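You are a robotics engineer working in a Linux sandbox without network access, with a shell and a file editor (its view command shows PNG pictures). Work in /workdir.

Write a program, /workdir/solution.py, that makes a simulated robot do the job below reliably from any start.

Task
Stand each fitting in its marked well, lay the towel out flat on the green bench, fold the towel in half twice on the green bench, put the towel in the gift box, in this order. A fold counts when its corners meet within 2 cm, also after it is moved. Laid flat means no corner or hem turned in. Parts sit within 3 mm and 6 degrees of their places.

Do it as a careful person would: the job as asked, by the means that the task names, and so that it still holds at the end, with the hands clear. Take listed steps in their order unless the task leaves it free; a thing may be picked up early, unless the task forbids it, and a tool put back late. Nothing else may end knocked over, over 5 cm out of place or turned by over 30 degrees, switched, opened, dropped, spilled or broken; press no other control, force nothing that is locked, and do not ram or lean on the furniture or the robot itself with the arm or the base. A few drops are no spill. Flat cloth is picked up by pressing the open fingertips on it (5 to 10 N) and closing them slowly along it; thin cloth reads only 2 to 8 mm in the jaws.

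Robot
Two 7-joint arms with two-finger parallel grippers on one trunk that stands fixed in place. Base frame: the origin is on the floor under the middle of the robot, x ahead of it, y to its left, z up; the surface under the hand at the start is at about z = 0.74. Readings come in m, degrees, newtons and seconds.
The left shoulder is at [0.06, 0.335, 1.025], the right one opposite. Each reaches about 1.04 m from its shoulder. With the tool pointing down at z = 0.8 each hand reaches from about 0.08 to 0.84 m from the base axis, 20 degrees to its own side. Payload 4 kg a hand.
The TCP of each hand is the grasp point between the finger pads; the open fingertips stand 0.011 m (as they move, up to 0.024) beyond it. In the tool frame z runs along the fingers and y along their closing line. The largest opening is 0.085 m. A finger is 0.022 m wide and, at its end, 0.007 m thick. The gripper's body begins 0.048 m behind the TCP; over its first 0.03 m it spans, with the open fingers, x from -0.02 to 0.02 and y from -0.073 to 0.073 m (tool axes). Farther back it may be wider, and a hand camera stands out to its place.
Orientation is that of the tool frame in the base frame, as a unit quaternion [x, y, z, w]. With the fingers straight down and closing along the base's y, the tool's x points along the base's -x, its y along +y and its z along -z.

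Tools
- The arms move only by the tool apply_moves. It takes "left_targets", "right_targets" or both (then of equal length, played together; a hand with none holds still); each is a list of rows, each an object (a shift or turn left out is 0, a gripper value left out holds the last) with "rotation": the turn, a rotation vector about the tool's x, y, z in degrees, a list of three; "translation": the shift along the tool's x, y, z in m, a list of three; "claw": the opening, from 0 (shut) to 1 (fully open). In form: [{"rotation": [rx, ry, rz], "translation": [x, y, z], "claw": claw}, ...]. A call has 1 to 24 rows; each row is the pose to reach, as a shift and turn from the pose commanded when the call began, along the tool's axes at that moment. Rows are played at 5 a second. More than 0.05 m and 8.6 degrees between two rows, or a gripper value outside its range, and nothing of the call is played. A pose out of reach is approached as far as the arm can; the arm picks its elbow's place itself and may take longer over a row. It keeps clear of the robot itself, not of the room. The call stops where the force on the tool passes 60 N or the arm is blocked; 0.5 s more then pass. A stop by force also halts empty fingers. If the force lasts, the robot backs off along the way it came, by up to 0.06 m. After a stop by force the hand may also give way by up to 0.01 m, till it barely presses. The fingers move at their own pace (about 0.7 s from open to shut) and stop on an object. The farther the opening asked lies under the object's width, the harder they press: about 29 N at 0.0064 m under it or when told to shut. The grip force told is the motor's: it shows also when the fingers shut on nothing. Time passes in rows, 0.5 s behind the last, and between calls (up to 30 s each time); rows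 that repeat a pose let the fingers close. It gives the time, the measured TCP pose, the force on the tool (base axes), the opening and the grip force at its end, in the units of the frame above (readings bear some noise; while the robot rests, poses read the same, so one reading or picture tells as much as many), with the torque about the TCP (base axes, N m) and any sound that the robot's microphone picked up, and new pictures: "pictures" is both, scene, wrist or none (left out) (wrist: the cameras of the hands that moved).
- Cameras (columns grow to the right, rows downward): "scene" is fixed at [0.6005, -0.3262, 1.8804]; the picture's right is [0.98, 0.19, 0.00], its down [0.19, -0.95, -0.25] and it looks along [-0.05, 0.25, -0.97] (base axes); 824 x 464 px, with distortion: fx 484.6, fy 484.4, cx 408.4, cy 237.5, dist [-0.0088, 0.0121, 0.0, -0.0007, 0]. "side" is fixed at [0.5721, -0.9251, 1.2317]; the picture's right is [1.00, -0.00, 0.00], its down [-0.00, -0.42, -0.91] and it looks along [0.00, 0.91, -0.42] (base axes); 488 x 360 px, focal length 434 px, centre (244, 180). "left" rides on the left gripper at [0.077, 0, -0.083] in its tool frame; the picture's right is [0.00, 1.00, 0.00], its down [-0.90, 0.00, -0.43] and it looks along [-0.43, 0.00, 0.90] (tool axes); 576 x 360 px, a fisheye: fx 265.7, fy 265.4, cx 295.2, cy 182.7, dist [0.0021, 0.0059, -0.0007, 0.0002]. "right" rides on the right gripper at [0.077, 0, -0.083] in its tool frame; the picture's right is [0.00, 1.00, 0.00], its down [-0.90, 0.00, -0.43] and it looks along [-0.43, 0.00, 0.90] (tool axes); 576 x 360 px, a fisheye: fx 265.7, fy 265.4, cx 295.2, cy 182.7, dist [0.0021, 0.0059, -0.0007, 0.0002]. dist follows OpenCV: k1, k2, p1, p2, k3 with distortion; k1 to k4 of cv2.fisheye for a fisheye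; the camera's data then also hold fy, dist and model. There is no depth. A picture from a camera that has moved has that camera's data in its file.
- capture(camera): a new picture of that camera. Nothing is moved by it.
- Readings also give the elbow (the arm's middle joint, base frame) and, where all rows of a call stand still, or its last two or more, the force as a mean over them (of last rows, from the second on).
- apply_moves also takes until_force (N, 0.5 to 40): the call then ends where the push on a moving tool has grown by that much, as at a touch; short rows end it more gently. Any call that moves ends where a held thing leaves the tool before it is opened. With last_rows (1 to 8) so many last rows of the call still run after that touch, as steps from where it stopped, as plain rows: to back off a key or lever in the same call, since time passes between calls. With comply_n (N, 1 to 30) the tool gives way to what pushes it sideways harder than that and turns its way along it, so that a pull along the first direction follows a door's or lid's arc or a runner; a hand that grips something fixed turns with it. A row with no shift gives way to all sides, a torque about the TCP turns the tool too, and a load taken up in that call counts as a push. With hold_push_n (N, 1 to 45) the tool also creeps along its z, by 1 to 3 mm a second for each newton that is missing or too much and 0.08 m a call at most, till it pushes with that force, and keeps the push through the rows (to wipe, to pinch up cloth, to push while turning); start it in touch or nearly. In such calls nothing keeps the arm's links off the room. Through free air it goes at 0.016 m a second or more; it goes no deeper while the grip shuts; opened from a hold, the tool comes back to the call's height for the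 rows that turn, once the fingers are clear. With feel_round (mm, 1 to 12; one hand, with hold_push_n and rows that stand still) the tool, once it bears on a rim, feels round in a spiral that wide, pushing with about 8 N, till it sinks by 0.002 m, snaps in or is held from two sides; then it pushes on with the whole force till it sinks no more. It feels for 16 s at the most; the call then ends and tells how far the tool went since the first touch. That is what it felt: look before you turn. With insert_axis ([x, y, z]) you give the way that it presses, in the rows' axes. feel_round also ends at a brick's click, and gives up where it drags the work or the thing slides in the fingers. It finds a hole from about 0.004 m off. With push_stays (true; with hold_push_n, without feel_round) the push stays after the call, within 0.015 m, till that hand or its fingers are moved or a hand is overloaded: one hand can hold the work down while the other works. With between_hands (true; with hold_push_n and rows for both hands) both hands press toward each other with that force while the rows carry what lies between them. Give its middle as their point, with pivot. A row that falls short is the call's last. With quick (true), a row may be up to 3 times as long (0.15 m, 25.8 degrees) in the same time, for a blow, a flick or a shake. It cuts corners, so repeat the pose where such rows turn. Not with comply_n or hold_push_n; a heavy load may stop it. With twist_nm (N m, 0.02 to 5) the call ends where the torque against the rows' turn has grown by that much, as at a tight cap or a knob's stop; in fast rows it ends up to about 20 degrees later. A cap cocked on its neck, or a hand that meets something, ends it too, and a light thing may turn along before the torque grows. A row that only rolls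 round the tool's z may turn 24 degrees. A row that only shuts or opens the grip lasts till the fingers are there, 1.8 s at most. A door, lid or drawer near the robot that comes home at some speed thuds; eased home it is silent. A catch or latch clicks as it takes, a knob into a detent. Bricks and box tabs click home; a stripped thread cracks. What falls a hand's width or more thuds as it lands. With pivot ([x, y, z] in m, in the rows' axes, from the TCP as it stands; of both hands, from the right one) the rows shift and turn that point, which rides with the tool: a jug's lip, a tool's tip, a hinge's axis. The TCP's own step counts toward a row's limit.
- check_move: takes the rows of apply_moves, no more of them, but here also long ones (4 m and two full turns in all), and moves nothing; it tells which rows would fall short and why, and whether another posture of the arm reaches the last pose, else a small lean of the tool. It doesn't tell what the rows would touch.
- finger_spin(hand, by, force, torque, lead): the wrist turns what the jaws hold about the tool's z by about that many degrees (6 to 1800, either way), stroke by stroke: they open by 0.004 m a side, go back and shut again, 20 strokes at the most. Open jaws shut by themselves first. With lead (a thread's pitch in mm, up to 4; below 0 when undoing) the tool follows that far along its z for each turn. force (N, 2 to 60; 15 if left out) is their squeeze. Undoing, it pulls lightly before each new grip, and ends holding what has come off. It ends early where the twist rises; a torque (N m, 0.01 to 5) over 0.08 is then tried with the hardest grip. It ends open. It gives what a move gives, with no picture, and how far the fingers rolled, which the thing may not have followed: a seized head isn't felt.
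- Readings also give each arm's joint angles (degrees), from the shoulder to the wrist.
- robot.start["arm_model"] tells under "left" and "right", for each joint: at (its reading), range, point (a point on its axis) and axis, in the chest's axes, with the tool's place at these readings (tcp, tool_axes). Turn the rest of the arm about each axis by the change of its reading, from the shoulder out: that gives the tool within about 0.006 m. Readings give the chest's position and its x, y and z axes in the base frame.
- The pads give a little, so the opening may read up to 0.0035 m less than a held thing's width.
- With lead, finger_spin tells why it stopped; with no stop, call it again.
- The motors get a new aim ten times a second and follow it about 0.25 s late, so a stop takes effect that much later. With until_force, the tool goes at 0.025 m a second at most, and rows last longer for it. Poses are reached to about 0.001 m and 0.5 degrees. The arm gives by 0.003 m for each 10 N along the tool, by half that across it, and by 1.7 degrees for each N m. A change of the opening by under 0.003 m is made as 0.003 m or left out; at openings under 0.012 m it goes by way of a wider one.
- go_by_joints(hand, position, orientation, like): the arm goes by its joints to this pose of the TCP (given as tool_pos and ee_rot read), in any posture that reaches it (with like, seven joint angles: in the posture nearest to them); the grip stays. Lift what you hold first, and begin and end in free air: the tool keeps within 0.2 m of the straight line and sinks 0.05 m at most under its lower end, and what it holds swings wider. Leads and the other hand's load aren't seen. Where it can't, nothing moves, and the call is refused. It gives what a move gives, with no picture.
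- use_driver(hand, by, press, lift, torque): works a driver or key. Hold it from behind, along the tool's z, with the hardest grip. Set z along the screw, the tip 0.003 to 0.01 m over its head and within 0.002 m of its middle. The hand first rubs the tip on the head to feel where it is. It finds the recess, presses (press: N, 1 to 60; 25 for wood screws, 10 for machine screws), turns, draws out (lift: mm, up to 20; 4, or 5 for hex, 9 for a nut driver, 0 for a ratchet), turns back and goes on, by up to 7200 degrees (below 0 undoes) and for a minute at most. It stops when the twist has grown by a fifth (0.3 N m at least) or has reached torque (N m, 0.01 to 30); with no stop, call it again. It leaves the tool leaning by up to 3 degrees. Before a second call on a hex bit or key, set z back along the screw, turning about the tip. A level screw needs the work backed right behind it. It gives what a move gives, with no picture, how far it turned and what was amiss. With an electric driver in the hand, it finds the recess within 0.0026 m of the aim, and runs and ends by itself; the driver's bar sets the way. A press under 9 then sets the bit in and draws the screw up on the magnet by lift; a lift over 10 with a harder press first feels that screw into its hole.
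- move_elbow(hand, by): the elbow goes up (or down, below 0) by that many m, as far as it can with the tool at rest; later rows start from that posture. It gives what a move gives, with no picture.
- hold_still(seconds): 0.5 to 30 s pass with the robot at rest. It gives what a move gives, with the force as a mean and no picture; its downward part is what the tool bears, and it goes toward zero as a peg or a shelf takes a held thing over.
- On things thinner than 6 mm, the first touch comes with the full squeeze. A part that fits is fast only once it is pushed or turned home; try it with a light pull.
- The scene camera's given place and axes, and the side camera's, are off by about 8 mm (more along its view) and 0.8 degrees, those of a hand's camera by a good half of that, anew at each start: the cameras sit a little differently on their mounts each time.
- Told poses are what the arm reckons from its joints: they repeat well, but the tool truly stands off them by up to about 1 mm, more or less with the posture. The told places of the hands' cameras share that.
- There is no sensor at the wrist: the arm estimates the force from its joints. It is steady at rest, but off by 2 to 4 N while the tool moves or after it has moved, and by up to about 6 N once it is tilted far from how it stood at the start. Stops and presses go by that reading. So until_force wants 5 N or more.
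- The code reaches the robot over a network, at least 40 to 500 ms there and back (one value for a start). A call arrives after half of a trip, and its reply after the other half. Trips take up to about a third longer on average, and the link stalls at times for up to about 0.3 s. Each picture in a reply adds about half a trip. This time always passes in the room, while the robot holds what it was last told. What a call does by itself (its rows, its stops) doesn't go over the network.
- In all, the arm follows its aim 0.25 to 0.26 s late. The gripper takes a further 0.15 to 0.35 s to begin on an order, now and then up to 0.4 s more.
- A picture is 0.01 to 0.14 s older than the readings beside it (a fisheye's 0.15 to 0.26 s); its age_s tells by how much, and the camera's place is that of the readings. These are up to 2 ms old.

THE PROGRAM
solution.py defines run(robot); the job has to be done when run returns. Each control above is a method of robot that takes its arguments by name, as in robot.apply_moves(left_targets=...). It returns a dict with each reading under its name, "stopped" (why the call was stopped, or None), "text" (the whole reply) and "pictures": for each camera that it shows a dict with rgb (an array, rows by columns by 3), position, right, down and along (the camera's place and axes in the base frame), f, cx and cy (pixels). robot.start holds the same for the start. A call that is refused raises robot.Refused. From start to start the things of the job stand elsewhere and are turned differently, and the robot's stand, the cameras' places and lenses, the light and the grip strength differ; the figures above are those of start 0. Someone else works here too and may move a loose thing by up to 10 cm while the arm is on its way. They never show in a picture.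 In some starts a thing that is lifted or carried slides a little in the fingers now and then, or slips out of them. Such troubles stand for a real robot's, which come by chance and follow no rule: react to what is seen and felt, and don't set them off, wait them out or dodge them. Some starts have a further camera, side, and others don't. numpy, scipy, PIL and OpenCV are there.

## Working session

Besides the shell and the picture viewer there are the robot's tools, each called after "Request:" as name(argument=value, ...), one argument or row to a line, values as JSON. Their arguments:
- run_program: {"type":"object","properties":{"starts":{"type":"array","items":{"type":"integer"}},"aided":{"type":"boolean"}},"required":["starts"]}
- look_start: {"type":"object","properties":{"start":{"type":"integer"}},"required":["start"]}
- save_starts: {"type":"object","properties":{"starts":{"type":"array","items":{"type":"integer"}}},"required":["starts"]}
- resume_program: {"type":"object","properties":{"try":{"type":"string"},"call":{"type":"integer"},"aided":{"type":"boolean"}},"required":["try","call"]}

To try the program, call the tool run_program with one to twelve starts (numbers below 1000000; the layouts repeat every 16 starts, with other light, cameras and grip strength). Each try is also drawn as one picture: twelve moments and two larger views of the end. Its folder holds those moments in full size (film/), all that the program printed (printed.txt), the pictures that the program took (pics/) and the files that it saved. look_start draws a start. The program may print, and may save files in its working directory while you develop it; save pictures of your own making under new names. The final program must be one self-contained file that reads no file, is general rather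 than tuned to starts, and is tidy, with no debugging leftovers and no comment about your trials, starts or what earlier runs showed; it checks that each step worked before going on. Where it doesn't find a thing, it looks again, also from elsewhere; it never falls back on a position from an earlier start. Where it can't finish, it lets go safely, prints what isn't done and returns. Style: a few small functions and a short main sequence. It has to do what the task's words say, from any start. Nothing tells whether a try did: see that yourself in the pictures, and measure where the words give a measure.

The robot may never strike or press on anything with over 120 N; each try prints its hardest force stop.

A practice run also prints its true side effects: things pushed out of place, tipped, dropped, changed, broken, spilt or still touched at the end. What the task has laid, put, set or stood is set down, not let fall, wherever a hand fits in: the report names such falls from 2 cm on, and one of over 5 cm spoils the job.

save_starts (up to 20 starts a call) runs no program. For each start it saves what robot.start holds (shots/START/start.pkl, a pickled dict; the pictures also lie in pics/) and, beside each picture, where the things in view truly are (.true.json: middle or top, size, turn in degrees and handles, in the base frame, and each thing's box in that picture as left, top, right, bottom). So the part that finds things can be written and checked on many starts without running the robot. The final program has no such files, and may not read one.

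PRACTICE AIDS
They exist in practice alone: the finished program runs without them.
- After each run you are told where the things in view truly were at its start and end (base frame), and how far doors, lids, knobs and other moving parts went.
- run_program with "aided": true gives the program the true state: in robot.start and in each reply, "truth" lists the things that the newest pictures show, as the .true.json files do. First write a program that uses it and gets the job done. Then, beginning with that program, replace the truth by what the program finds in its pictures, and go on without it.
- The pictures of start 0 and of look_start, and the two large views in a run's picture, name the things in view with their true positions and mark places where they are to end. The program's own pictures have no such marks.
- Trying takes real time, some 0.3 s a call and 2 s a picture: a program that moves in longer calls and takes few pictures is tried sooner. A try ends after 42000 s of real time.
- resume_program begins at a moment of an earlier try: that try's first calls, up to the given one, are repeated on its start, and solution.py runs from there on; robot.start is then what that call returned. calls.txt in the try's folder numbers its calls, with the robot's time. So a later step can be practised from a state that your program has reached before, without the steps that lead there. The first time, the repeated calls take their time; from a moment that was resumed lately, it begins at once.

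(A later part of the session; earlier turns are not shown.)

```bash
cd /workdir/dev; wc -l p*.py shim.py e12.py e10.py; cat mk.sh; cat p1_core.py
```

```text
  423 p1_core.py
  171 p2_box.py
  260 p3_fit.py
  112 p4_see.py
  191 p5_hold.py
  268 p6_towel.py
   63 shim.py
   27 e12.py
   53 e10.py
 1568 total
#!/bin/bash
cd /workdir; cat dev/p[0-9]_*.py dev/shim.py $1 > solution.py; python3 -m py_compile solution.py; date
"""Pack the gift box: fittings into their wells, then the towel laid flat, folded twice and put in.

A pose is an array (x, y, z, heading, tilt, roll): the TCP, the direction of the hand's camera side,
the lean of the fingers toward that side, and their lean along the closing line (m and degrees).
"""
import collections
import contextlib
import itertools

import cv2
import numpy as np
from scipy import ndimage
from scipy.optimize import least_squares
from scipy.spatial.transform import Rotation

HANDS = ("left", "right")
OTHER = {"left": "right", "right": "left"}
OPEN = 0.085
FINGERTIP = 0.023
CAMERA = np.array([0.077, 0.0, -0.083])
BENCH_Z = 0.74
NOTHING = np.array([[9.0, 0, 0, 0]])
HAND_BALLS = np.array([(0, 0, 0, 0.025), (0, 0.04, -0.04, 0.033), (0, -0.04, -0.04, 0.033), (0, 0, -0.09, 0.045),
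                       (0, 0, -0.16, 0.048), (0, 0, -0.23, 0.05), (0.077, 0, -0.09, 0.04)])


class Failed(Exception):
    """The job can't be finished."""


class Mishap(Exception):
    """A step went wrong and has to be begun again."""


# ---------------------------------------------------------------- geometry

def norm(v):
    return np.linalg.norm(v, axis=-1)


def unit(v):
    return np.asarray(v, float) / norm(v)


def cross(a, b):
    return a[..., 0] * b[..., 1] - a[..., 1] * b[..., 0]


def along(degrees):
    return np.stack([np.cos(np.radians(degrees)), np.sin(np.radians(degrees))], -1)


def bearing(v):
    return np.degrees(np.arctan2(v[1], v[0]))


def wrap(degrees, period=360):
    return (degrees + period / 2) % period - period / 2


def raised(xy, z):
    return np.concatenate([xy, np.broadcast_to(z, xy.shape[:-1])[..., None]], -1)


def axes_of(pose):
    turn = Rotation.from_euler("ZYX", [pose[3], -pose[4], pose[5]], degrees=True)
    return turn.as_matrix() * [1, -1, -1]


def pose_at(xy, z, heading=0.0, tilt=0.0, roll=0.0, point=(0, 0, FINGERTIP)):
    """The pose that brings a point of the tool, by default the fingertips, to a place."""
    pose = np.array([xy[0], xy[1], z, heading, tilt, roll], float)
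    pose[:3] -= axes_of(pose) @ point
    return pose


def shifted(pose, xy=(0, 0), z=0.0):
    return pose + np.array([xy[0], xy[1], z, 0, 0, 0])


def fill_in(tracks, step, turn=8.0):
    """Even steps through the poses of one or two hands (hand, pose, 6), without the first pose."""
    parts = []
    for a, b in zip(tracks.swapaxes(0, 1), tracks.swapaxes(0, 1)[1:]):
        count = max(norm((b - a)[:, :3]).max() / step, np.abs(b - a)[:, 3:].sum(1).max() / turn, 1)
        parts.extend(np.linspace(a, b, int(np.ceil(count)) + 1)[1:])
    return np.array(parts).swapaxes(0, 1)


# ---------------------------------------------------------------- arms

class Arm:
    """Kinematics of one arm, to foresee its joint limits and its distance from walls and the other arm."""

    def __init__(self, start, hand):
        model, chest = start["arm_model"][hand], np.array(start["chest position"])
        self.side = 1 if hand == "left" else -1
        self.at, self.limits = np.radians(model["at"]), np.radians(model["range"])
        self.points, self.axes = np.array(model["point"]) + chest, np.array(model["axis"])
        self.tcp, self.tool = np.array(model["tcp"]) + chest, np.array(model["tool_axes"]).T
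        self.walls, self.other = np.array([9.0, 9.0]), None

    def azimuth(self, xy):
        return bearing(np.asarray(xy)[:2] - self.points[1, :2])

    def forward(self, q):
        turn, shift, points, axes = np.eye(3), np.zeros(3), [], []
        own_turns = Rotation.from_rotvec(self.axes * (q - self.at)[:, None]).as_matrix()
        for point, axis, own in zip(self.points, self.axes, own_turns):
            points.append(turn @ point + shift)
            axes.append(turn @ axis)
            turn, shift = turn @ own, shift + turn @ (point - own @ point)
        return turn @ self.tcp + shift, turn @ self.tool, np.array(points), np.array(axes)

    def solve(self, q, pose, elbow=None):
        """Joints for a pose by the least motion from q, or with the elbow's swivel given."""
        goal = axes_of(pose)
        for _ in range(30):
            tcp, tool, points, axes = self.forward(q)
            miss = np.r_[pose[:3] - tcp, Rotation.from_matrix(goal @ tool.T).as_rotvec()]
            jacobian = np.vstack([np.cross(axes, tcp - points).T, axes.T])
            if elbow is not None:
                miss = np.r_[miss, 0.2 * (elbow - q[2])]
                jacobian = np.vstack([jacobian, 0.2 * np.eye(7)[2]])
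            if norm(miss) < 0.002:
                return q
            step = jacobian.T @ np.linalg.solve(jacobian @ jacobian.T + 1e-4 * np.eye(len(miss)), miss)
            q = q + step * min(1, 0.4 / np.abs(step).max())
        return None

    def posture(self, pose):
        """Joints for a pose with the elbow up and a little inward."""
        azimuth = self.azimuth(pose)
        seed = np.radians([-self.side * azimuth, 30, 0, 90, 0, 60, self.side * (azimuth - pose[3])])
        return self.solve(seed, pose, elbow=0.1 + 0.1 * self.side)

    def balls(self, q):
        """Balls (x, y, z, radius) that cover the arm; the first seven are its links."""
        tcp, tool, points, _ = self.forward(q)
        links = np.vstack([np.linspace(*points[[1, 3]], 5)[2:], np.linspace(*points[[3, 5]], 5)[1:]])
        return np.vstack([np.c_[links, np.full(7, 0.06)], np.c_[tcp + HAND_BALLS[:, :3] @ tool.T, HAND_BALLS[:, 3]]])

    def clearance(self, q, other):
        own = self.balls(q)
        apart = norm(own[:, None, :3] - other[:, :3]) - own[:, 3:] - other[:, 3]
        return min(apart.min(), (self.walls - own[:, :2] - own[:, 3:]).min(), own[:7, 2].min() - BENCH_Z - 0.11)

    def slack(self, q, other=None):
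        """The room left to joint limits and obstacles, in m (a degree counts as 4 mm)."""
        if q is None:
            return -1.0
        joints = min((q - self.limits[:, 0]).min(), (self.limits[:, 1] - q).min(), (q[3] - 0.25) / 2)
        return min(np.degrees(joints) * 0.004, self.clearance(q, self.other if other is None else other))

    def rehearse(self, poses, q=None):
        """The least slack on the way through some poses, and the joints at the end."""
        q = self.posture(poses[0]) if q is None else q
        least = self.slack(q)
        for pose in fill_in(np.array([[poses[0], *poses]]), 0.06, 15)[0]:
            if q is None or least < -0.05:
                return min(least, -0.05), None
            before, q = q, self.solve(q, pose)
            least = min(least, self.slack(q), 1 if q is None else (0.7 - np.abs(q - before).max()) / 5)
        return least, q

    def first_fit(self, ways, enough=0.02):
        """The first of some lists of poses that leaves enough slack, else the one that leaves most."""
        tried = []
        for way in ways:
            tried.append((self.rehearse(way)[0], way))
            if tried[-1][0] >= enough:
                break
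        return max(tried, key=lambda entry: entry[0])


class Rig:
    """The robot, moved by poses in the base frame."""

    def __init__(self, robot):
        self.robot = robot
        self.arms = {hand: Arm(robot.start, hand) for hand in HANDS}
        self.heading = {hand: -arm.side * robot.start[hand + "_joint angles"][6] for hand, arm in self.arms.items()}
        self.camera_fix = {hand: np.zeros(6) for hand in HANDS}
        self.note(robot.start)

    def note(self, reply):
        self.reply = reply
        for hand, arm in self.arms.items():
            self.arms[OTHER[hand]].other = arm.balls(self.joints(hand))

    def pose(self, hand):
        turn = Rotation.from_quat(self.reply[hand + "_ee_rot"]).as_matrix() * [1, -1, -1]
        heading, tilt, roll = Rotation.from_matrix(turn).as_euler("ZYX", degrees=True)
        self.heading[hand] += wrap(heading - self.heading[hand])
        return np.r_[self.reply[hand + "_tool_pos"], self.heading[hand], -tilt, roll]

    def tip(self, hand):
        pose = self.pose(hand)
        return pose[:3] + axes_of(pose)[:, 2] * FINGERTIP

    def width(self, hand):
        return self.reply[hand + "_width"]

    def joints(self, hand):
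        return np.radians(self.reply[hand + "_joint angles"])

    def tracks(self, ways, step):
        return fill_in(np.array([np.vstack([self.pose(hand), ways[hand]]) for hand in ways]), step)

    def rehearse(self, ways, measure=Arm.slack, elbows=()):
        """The least slack, or clearance, at the start and on the way of some hands that move together."""
        joints, least = {hand: self.joints(hand) for hand in HANDS}, []
        for hand, elbow in zip(ways, elbows):
            joints[hand] = self.arms[hand].solve(joints[hand], self.pose(hand), elbow)
            if joints[hand] is None:
                return -1.0, -1.0
        for poses in [(), *self.tracks(ways, 0.04).swapaxes(0, 1)]:
            joints.update({hand: self.arms[hand].solve(joints[hand], pose) for hand, pose in zip(ways, poses)})
            if any(q is None for q in joints.values()):
                return least[0], -1.0
            least.append(min(measure(self.arms[hand], joints[hand], self.arms[OTHER[hand]].balls(joints[OTHER[hand]]))
                             for hand in ways))
        return least[0], min(least)

    def move(self, ways, grip=None, step=0.04, rest=0, ease=False, **options):
        """Takes each hand through its poses, with one opening or one per row; tells why it stopped."""
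        first, least = self.rehearse(ways, Arm.clearance)
        if least < min(first - 0.003, -0.005):
            raise Mishap("a move would leave an arm no room")
        origins = {hand: self.pose(hand) for hand in ways}
        tracks = self.tracks(ways, step)
        if ease:
            padded = np.concatenate([np.array([*origins.values()])[:, None]] * 5 + [tracks] + [tracks[:, -1:]] * 5, 1)
            tracks = np.lib.stride_tricks.sliding_window_view(padded, 6, axis=1).mean(-1)
        tracks = np.concatenate([tracks] + [tracks[:, -1:]] * rest, 1)
        for first in range(0, tracks.shape[1], 24):
            targets = {}
            for hand, track in zip(ways, tracks):
                origin = track[first - 1] if first else origins[hand]
                rows = [self.row(origin, pose) for pose in track[first:first + 24]]
                if grip is not None:
                    openings = np.atleast_1d(grip)
                    for index, row in enumerate(rows, first):
                        row["claw"] = float(openings[min(index, len(openings) - 1)] / OPEN)
                targets[hand + "_targets"] = rows
                self.heading[hand] = track[first + len(rows) // 2, 3]
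            self.note(self.robot.apply_moves(**targets, **options))
            if self.reply["stopped"]:
                break
        return self.reply["stopped"]

    @staticmethod
    def row(origin, pose):
        back = axes_of(origin).T
        return {"translation": (back @ (pose - origin)[:3]).tolist(),
                "rotation": Rotation.from_matrix(back @ axes_of(pose)).as_rotvec(degrees=True).tolist()}

    def stay(self, hands, grip=None, rows=1, **options):
        return self.move({hand: self.pose(hand) for hand in hands}, grip, rest=rows - 1, **options)

    def lift(self, hands, by, grip=None, step=0.03):
        return self.move({hand: shifted(self.pose(hand), z=by) for hand in hands}, grip, step)

    def travel(self, hand, goal, then=(), grip=None):
        """Takes an empty hand to a pose, arriving in a posture that suits the poses that follow."""
        arm, here = self.arms[hand], self.pose(hand)
        needed = min(0.01, arm.slack(self.joints(hand)) - 0.003)
        aside = shifted((here + goal) / 2, (0, 0.12 * arm.side))
        for route in ([goal], [aside, goal], [shifted(aside, (-0.12, 0), 0.05), goal]):
            slack, q = arm.rehearse([here, *route], self.joints(hand))
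            if slack > max(needed, -0.05):
                if self.move({hand: route}, grip):
                    raise Mishap("a hand was stopped on its way")
                if abs(q[2]) > 0.6 or arm.rehearse([goal, *then], q)[0] < 0.025:
                    self.set_posture(hand, goal)
                return
        if grip is not None and abs(grip - self.width(hand)) > 0.004:
            self.stay([hand], grip)
        for pose in [here, *fill_in(np.array([[here, goal]]), 0.25, 70)[0]]:
            self.set_posture(hand, pose)
        if norm(self.pose(hand)[:3] - goal[:3]) > 0.004:
            self.move({hand: goal})

    def set_posture(self, hand, pose):
        """Goes to a pose by the joints, into the arm's usual posture, if there is room for that."""
        arm, now = self.arms[hand], self.joints(hand)
        q = arm.posture(pose)
        if arm.slack(q) < 0 or np.abs(q - now).max() < 0.15:
            return
        if min(arm.clearance(between, arm.other) for between in np.linspace(now, q, 12)[1:]) > 0.005:
            self.go_by_joints(hand, pose, q)

    def go_by_joints(self, hand, pose, q):
        with contextlib.suppress(self.robot.Refused):
            self.note(self.robot.go_by_joints(
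                hand=hand, position=pose[:3].tolist(), like=np.degrees(q).tolist(),
                orientation=Rotation.from_matrix(axes_of(pose)).as_quat().tolist()))
            self.heading[hand] = pose[3]

    def make_room(self, ways):
        """Swings the elbows, with the hands at rest, if the moves to come leave too little room."""
        best = self.rehearse(ways)[1], ()
        if min(self.pose(hand)[2] for hand in ways) < 0.9:
            for hand in ways:
                if best[0] < 0.025 and abs(self.joints(hand)[2]) > 0.2:
                    self.note(self.robot.move_elbow(hand=hand, by=0.15))
            return
        for elbows in itertools.product((0.25, 0.55, -0.05, 0.85), repeat=len(ways)):
            if best[0] < 0.05:
                best = max(best, (self.rehearse(ways, elbows=elbows)[1] - 0.005, elbows))
        for hand, elbow in sorted(zip(ways, best[1]), key=lambda entry: entry[1] - self.joints(entry[0])[2]):
            arm, here, q = self.arms[hand], self.pose(hand), self.joints(hand)
            for swivel in np.linspace(q[2], elbow, int(abs(elbow - q[2]) / 0.35 + 1.7))[1:]:
                q = arm.solve(q, here, swivel)
                if arm.slack(q) < 0.01:
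                    break
                self.go_by_joints(hand, here, q)

    def park(self, hand):
        goal = pose_at((0.34, 0.36), 1.08) if hand == "left" else pose_at((0.42, -0.36), 1.05, 0, 10)
        if norm(self.pose(hand) - goal) > 2 or norm(self.pose(hand)[:3] - goal[:3]) > 0.02:
            self.travel(hand, goal, grip=OPEN)

    def look(self, hand):
        """A picture from a hand's camera, once the hand has come to rest."""
        self.stay([hand], pictures="wrist")
        return View(hand, self.reply["pictures"][hand], self.pose(hand), self.camera_fix[hand])

    def look_at(self, hand, xy, distance, turn=0.0, tilts=(25, 15, 35, 5, 45, -5, 55, -15)):
        """Brings a hand's camera to face a place on the bench and takes a picture."""
        arm = self.arms[hand]
        focus = CAMERA + distance * np.array([-0.37, 0, 0.93])
        ways = ([pose_at(xy, BENCH_Z, arm.azimuth(xy) + turn + extra, tilt, point=focus)]
                for extra in (0, -35, 35) for tilt in tilts)
        self.travel(hand, arm.first_fit(ways)[1][0], grip=OPEN)
        return self.look(hand)


# ---------------------------------------------------------------- pictures

class View:
    """A picture from a hand's fisheye camera, with a correction of the camera's told place."""

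    def __init__(self, hand, picture, pose, fix):
        self.hand, self.picture, self.pose, self.rgb = hand, picture, pose, picture["rgb"]
        told = np.array([picture["right"], picture["down"], picture["along"]]).T
        self.position = picture["position"] + told @ fix[:3]
        self.axes = told @ Rotation.from_rotvec(fix[3:]).as_matrix()
        self.focal = np.array([picture["f"], picture["fy"]])
        self.centre = np.array([picture["cx"], picture["cy"]])
        self.angles = np.linspace(0, 2, 400)
        self.radii = self.angles * np.polyval([*picture["dist"][::-1], 1], self.angles ** 2)

    def corrected(self, fix):
        return View(self.hand, self.picture, self.pose, fix)

    def pixels(self, xy, z):
        seen = (raised(xy, z) - self.position) @ self.axes
        off = norm(seen[..., :2]) + 1e-9
        radius = np.interp(np.arctan2(off, seen[..., 2]), self.angles, self.radii)
        return seen[..., :2] * (radius / off)[..., None] * self.focal + self.centre

    def ground(self, pixels, z):
        flat = (pixels - self.centre) / self.focal
        off = norm(flat)[..., None] + 1e-9
        angle = np.interp(off, self.radii, self.angles)
        rays = np.concatenate([flat / off * np.sin(angle), np.cos(angle)], -1) @ self.axes.T
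        return self.position[:2] + rays[..., :2] * (z - self.position[2]) / rays[..., 2:]

    def colours(self, xy, z):
        where = self.pixels(xy, z).astype(np.float32)
        return cv2.remap(self.rgb.astype(np.float32), where[..., 0], where[..., 1], cv2.INTER_LINEAR)

    def tints(self, xy, z):
        """Greenness, warmth and brightness at some places, as log ratios to those of the bench."""
        picture = tints_of(self.rgb[::4, ::4]).reshape(3, -1)
        plain = picture[:, (picture[2] > 3.5) & (picture[1] < 0.6)]
        greenest = plain[0] > np.percentile(plain[0], 92) - 0.04
        return tints_of(self.colours(xy, z)) - np.median(plain[:, greenest], axis=1)[:, None, None]

    def sees(self, xy, z):
        """Which places are in the picture and not behind the open fingers."""
        off = self.pixels(xy, z) - self.centre
        size = np.array(self.rgb.shape[1::-1])
        inside = (np.abs(off + self.centre - size / 2) < size / 2 - 3).all(-1) & (norm(off / self.focal) < 1.02)
        tool = axes_of(self.pose)
        eye = (self.position - self.pose[:3]) @ tool
        rays = (raised(xy, z) - self.position) @ tool
        front = eye + rays * ((eye[0] - 0.013) / np.maximum(-rays[..., :1], 1e-6))
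        side, depth = np.abs(front[..., 1]), front[..., 2]
        hidden = (depth < 0.017) & (side > 0.027) & (side < 0.07 - np.minimum(depth, 0)) | (depth < -0.042)
        return inside & ~hidden


class Grid:
    """A raster of places seen from above: rows run along x, columns along y."""

    def __init__(self, low, high, cell):
        self.low, self.cell = np.array(low, float), cell
        self.xy = np.stack(np.meshgrid(*[np.arange(a, b, cell) for a, b in zip(low, high)], indexing="ij"), -1)

    def place(self, index):
        return self.low + np.asarray(index) * self.cell


def largest(mask):
    labels, count = ndimage.label(mask)
    return labels == 1 + np.argmax(np.bincount(labels.ravel())[1:]) if count else mask


def tints_of(rgb):
    red, green, blue = np.moveaxis(np.log(cv2.GaussianBlur(rgb.astype(np.float32), (0, 0), 0.8) + 8), -1, 0)
    return np.array([green - 0.7 * red - 0.3 * blue, red - blue, green])


def edge_ring(view, centre, radius, z, signal, inward, outward):
    """Pixels where a signal falls most steeply on rays that cross a circle."""
    rays, steps = along(np.arange(0, 360, 7.5)), np.arange(radius - inward, radius + outward, 0.0002)
    places = centre + rays[:, None] * steps[None, :, None]
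    slope = ndimage.gaussian_filter1d(signal(view.colours(places, z)), 3.5, axis=1, order=1)
    steepest = slope.argmin(1)
    found = places[np.arange(len(rays)), steepest][(steepest > 2) & (steepest < len(steps) - 3)]
    return view.pixels(found, z)
```

```bash
cd /workdir/dev; ls; cat e12.py; cat e10.py; cat shim.py; cat ed.py
```

```text
base0.py
base1.py
crop.py
e1.py
e10.py
e11.py
e12.py
e2.py
e3.py
e4.py
e5.py
e6.py
e7.py
e8.py
e9.py
ed.py
fl.sh
kin.py
lg.sh
mk.sh
mock.py
mont.py
off.py
old015
old_p4.txt
old_p5.txt
p1_core.py
p2_box.py
p3_fit.py
p4_see.py
p5_hold.py
p6_towel.py
shim.py
sm.sh
tops.py
vis0.py
zoom.py
START = int(os.getcwd().split('start')[-1].split('_')[0])
CUT, SLOP, OP1, SHIFT = 780, 0.03, 0.04, (0.005, 0.011)[START % 2]
def mark(rig, tag):
    rig.robot.capture(camera='scene'); print('MARK', tag)
def run(robot):
    spy, rig = begin(robot)
    try:
        site = survey(rig)
        print('bench', site.bench.ravel(), 'box', site.box, 'fix', rig.camera_fix)
        stand_fittings(rig, site)
        save_state(rig, 'fit', bench=site.bench, box=site.box)
        o = lay_flat(rig, site); snap(rig)
        save_state(rig, 'flat', bench=site.bench, box=site.box)
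        ok = fold_and_box(rig, site, o); print('RESULT', ok)
        if ok:
            box = site.box
            P = lambda x, up=0: pose_at(on_box(box, COMPARTMENT + (x, -0.004)), FLOOR_Z + 0.004 + up, box[2])
            rig.travel("right", P(0.103, 0.1), [P(0.103), P(0.05)], 0.06)
            rig.move({"right": P(0.103, 0.045)}, 0.06, rest=1)
            rig.move({"right": P(0.103)}, step=0.005, until_force=12)
            rig.move({"right": [P(0.057), P(0.057), P(0.07)]}, step=0.003)
            rig.lift(["right"], 0.09); rig.look("right"); mark(rig, 'deep')
        snap(rig)
    except (Failed, Mishap) as e:
        builtins.print('FAILED', e); print('FAILED', e)
    finally:
        pickle.dump(spy.log, open('log.pkl', 'wb'))
CUT, SKEW, SLOP, WH = 9e9, 0, 0.03, 90
def corners_in_box(rig, site, tag):
    rig.robot.capture(camera='scene')
    t = {x['name']: x for x in rig.robot.truth}
    c = np.array(t['towel']['own_corners']); own = from_box(site.box, c[:, :2]) - COMPARTMENT + COMPARTMENT_HALF
    order = np.argsort(c[:, 2])
    d = norm(own[:, None] - own)
    print('CORNERS', tag, (np.c_[own, c[:, 2] - FLOOR_Z][order] * 1000).round().astype(int).tolist(), 'max %.0f' % (d.max() * 1000), '3d %.0f' % (norm(c[:, None] - c).max() * 1000), [(v.get('centre') or v.get('top'), v['yaw']) for k, v in t.items() if 'box' in k])
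    return own
def push(rig, site, spot, by, closing=90, opening=0.07):
    pose = pinch_pose(rig.arms['right'], on_box(site.box, COMPARTMENT - COMPARTMENT_HALF + spot), along(site.box[2] + closing), 0)
    rig.travel('right', shifted(pose, z=0.08), [pose], opening)
    rig.move({'right': shifted(pose, z=0.04)}, opening, rest=1)
    rig.move({'right': pose}, step=0.004, until_force=5)
    rig.move({'right': shifted(rig.pose('right'), on_box(site.box, by) - site.box[:2])}, step=0.004, rest=1)
    corners_in_box(rig, site, 'pressed'); snap(rig)
    rig.lift(['right'], 0.08, step=0.015)
    rig.look('right')
def run(robot):
    spy, rig, bench, box, name = resume(robot); site = Site(bench, box)
    try:
        o = survey_towel(rig, site)
        fold_across(rig, site, o); print('FOLDED')
        o = survey_towel(rig, site); corners_in_box(rig, site, 'fold')
        box_towel(rig, site, o)
        c = corners_in_box(rig, site, 'boxed'); rig.look('right')
        y = c[:, 1].mean() + 0.06
        pose = pinch_pose(rig.arms['right'], on_box(site.box, COMPARTMENT - COMPARTMENT_HALF + (0.242 - 0.014, y)), along(site.box[2] + 90), 0)
        rig.travel('right', shifted(pose, z=0.1), [pose], 0.06)
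        rig.move({'right': shifted(pose, z=0.05)}, 0.06, rest=1)
        rig.move({'right': shifted(pose, z=0.008)}, step=0.005, until_force=6)
        corners_in_box(rig, site, 'behind'); snap(rig)
        for k in range(7):
            rig.move({'right': shifted(rig.pose('right'), (-0.006, 0))}, step=0.003)
            c = corners_in_box(rig, site, 'shove%d' % k)
            if c[:, 0].max() < 0.012: break
        snap(rig)
        rig.move({'right': shifted(rig.pose('right'), (0.01, 0))}, step=0.003)
        rig.lift(['right'], 0.08); rig.look('right')
        corners_in_box(rig, site, 'left alone')
        rig.note(rig.robot.hold_still(seconds=5))
        corners_in_box(rig, site, 'later')
        push(rig, site, (0.15, y), (0.02, 0))
        c = corners_in_box(rig, site, 'back')
        push(rig, site, (c[:, 0].min() + 0.15, y), (-c[:, 0].min() - 0.012, 0))
        c = corners_in_box(rig, site, 'push far')
        push(rig, site, (0.045, y - 0.02), (0, 0))
        c = corners_in_box(rig, site, 'pat')
        print(is_boxed(rig, site)); snap(rig)
    except (Failed, Mishap) as e:
        builtins.print('FAILED', e); print('FAILED', e)
    finally:
        pickle.dump(spy.log, open('log.pkl', 'wb'))


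# ---- development shim
import time, pickle, os, sys, builtins
np.set_printoptions(precision=4, suppress=True, linewidth=200)
LOG = open('log.txt', 'w')
def print(*a): builtins.print(*a, file=LOG, flush=True)
class Spy:
    def __init__(s, robot): s.r = robot; s.start = robot.start; s.Refused = robot.Refused; s.n = 0; s.log = []; s.truth = robot.start.get('truth'); s.lastT = None
    def __getattr__(s, name):
        f = getattr(s.r, name)
        def call(**kw):
            t = time.time(); s.n += 1
            try: L = f(**kw)
            except s.Refused as e: print(s.n, name, 'REFUSED', e); raise
            fr = sys._getframe(1); who = []
            while fr and fr.f_code.co_name != 'run': who.append(fr.f_code.co_name); fr = fr.f_back
            who = [w for w in who if w not in ('move', 'stay')][:2]
            o = []
            for h in HANDS:
                if h + '_targets' in kw or kw.get('hand') == h:
                    a = Rotation.from_matrix(Rotation.from_quat(L[h + '_ee_rot']).as_matrix() * [1, -1, -1]).as_euler('ZYX', degrees=True) * [1, -1, 1]
                    o.append('%s %.4f %.4f %.4f h%.0f t%.0f r%.0f w%.1f F%.0f,%.0f,%.0f' % (h[0].upper(), *L[h + '_tool_pos'], *a, L[h + '_width'] * 1000, *L[h + '_ft_force']))
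            print(s.n, '%.0fs(%.0f)' % (L.get('clock', 0), time.time() - t), '<'.join(who), *o, '!' + L['stopped'][15:75] if L['stopped'] else '', 'PIC' if L.get('pictures') else '')
            if 'feel_round' in kw: print('   ', L['text'].splitlines()[-2:])
            for c, p in (L.get('pictures') or {}).items():
                os.makedirs('v', exist_ok=True); cv2.imwrite('v/%03d_%s.png' % (s.n, c), p['rgb'][..., ::-1])
                import json; json.dump({k: np.array(v).tolist() for k, v in p.items() if k != 'rgb'}, open('v/%03d_%s.json' % (s.n, c), 'w'))
            if L.get('truth'):
                s.truth = L['truth'] + [x for x in s.truth or [] if x['name'] not in [y['name'] for y in L['truth']]]
                for x in L['truth']:
                    if x['name'] == 'towel' and x['own_corners'] != s.lastT: s.lastT = x['own_corners']; print('      T', str(x['own_corners']).replace('0.', '.').replace(', ', ' '), x['lies_open'], x['top_z'])
            if name != 'capture': s.log.append((s.n, {k: v for k, v in L.items() if k not in ('pictures', 'text')}))
            return L
        return call
def begin(robot):
    spy = Spy(robot); rig = Rig(spy); return spy, rig
def save_state(rig, name, **kw):
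    pickle.dump(dict(arms={h: a.__dict__ for h, a in rig.arms.items()}, fix=rig.camera_fix, heading=dict(rig.heading), call=rig.robot.n, reply={k: v for k, v in rig.reply.items() if k != 'pictures'}, **kw), open(name + '.pkl', 'wb'))
    print('STATE', name, rig.robot.n)
def resume(robot):
    import glob
    spy = Spy(robot); best = None
    r = robot.hold_still(seconds=0.5)
    for f in glob.glob('/workdir/runs/*/*.pkl'):
        if f.endswith('log.pkl'): continue
        s = pickle.load(open(f, 'rb'))
        if 'arms' not in s or 'box' not in s: continue
        d = abs(s['reply']['clock'] - r['clock']) / 100 + sum(np.abs(np.array(s['reply'][h + '_joint angles']) - r[h + '_joint angles']).sum() for h in HANDS)
        if best is None or d < best[0]: best = d, f, s
    d, f, s = best; print('RESUME', f, d, r['clock'], s['reply']['clock'])
    rig = Rig.__new__(Rig); rig.robot = spy; rig.arms = {}
    for h in HANDS: rig.arms[h] = Arm.__new__(Arm); rig.arms[h].__dict__.update(s['arms'][h])
    rig.heading, rig.camera_fix = s['heading'], s['fix']; spy.n = s['call'] + 1; rig.note(r)
    return spy, rig, s['bench'], s['box'], os.path.basename(f)[:-4]
def snap(rig):
    for cam in ('scene', 'side'):
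        try: rig.robot.capture(camera=cam)
        except rig.robot.Refused: pass
def show(rig, o):
    if o.area < .005: print('OUTLINE none'); return
    c, ax, size = o.rectangle()
    print('OUTLINE area %.3f' % (o.area / .108), 'c', c, 'ang %.0f' % wrap(bearing(ax[0]), 180), 'size', size, [(c.point.round(3).tolist(), round(c.angle), int(c.clean)) for c in o.corners()])
def sub(f,a,b):
    f='/workdir/dev/'+f; s=open(f).read(); assert a in s,(f,a); open(f,'w').write(s.replace(a,b))
def cut(f,a,b,new):
    f='/workdir/dev/'+f; s=open(f).read(); i=s.index(a); j=s.index(b,i) if b else len(s); open(f,'w').write(s[:i]+new+s[j:])
```

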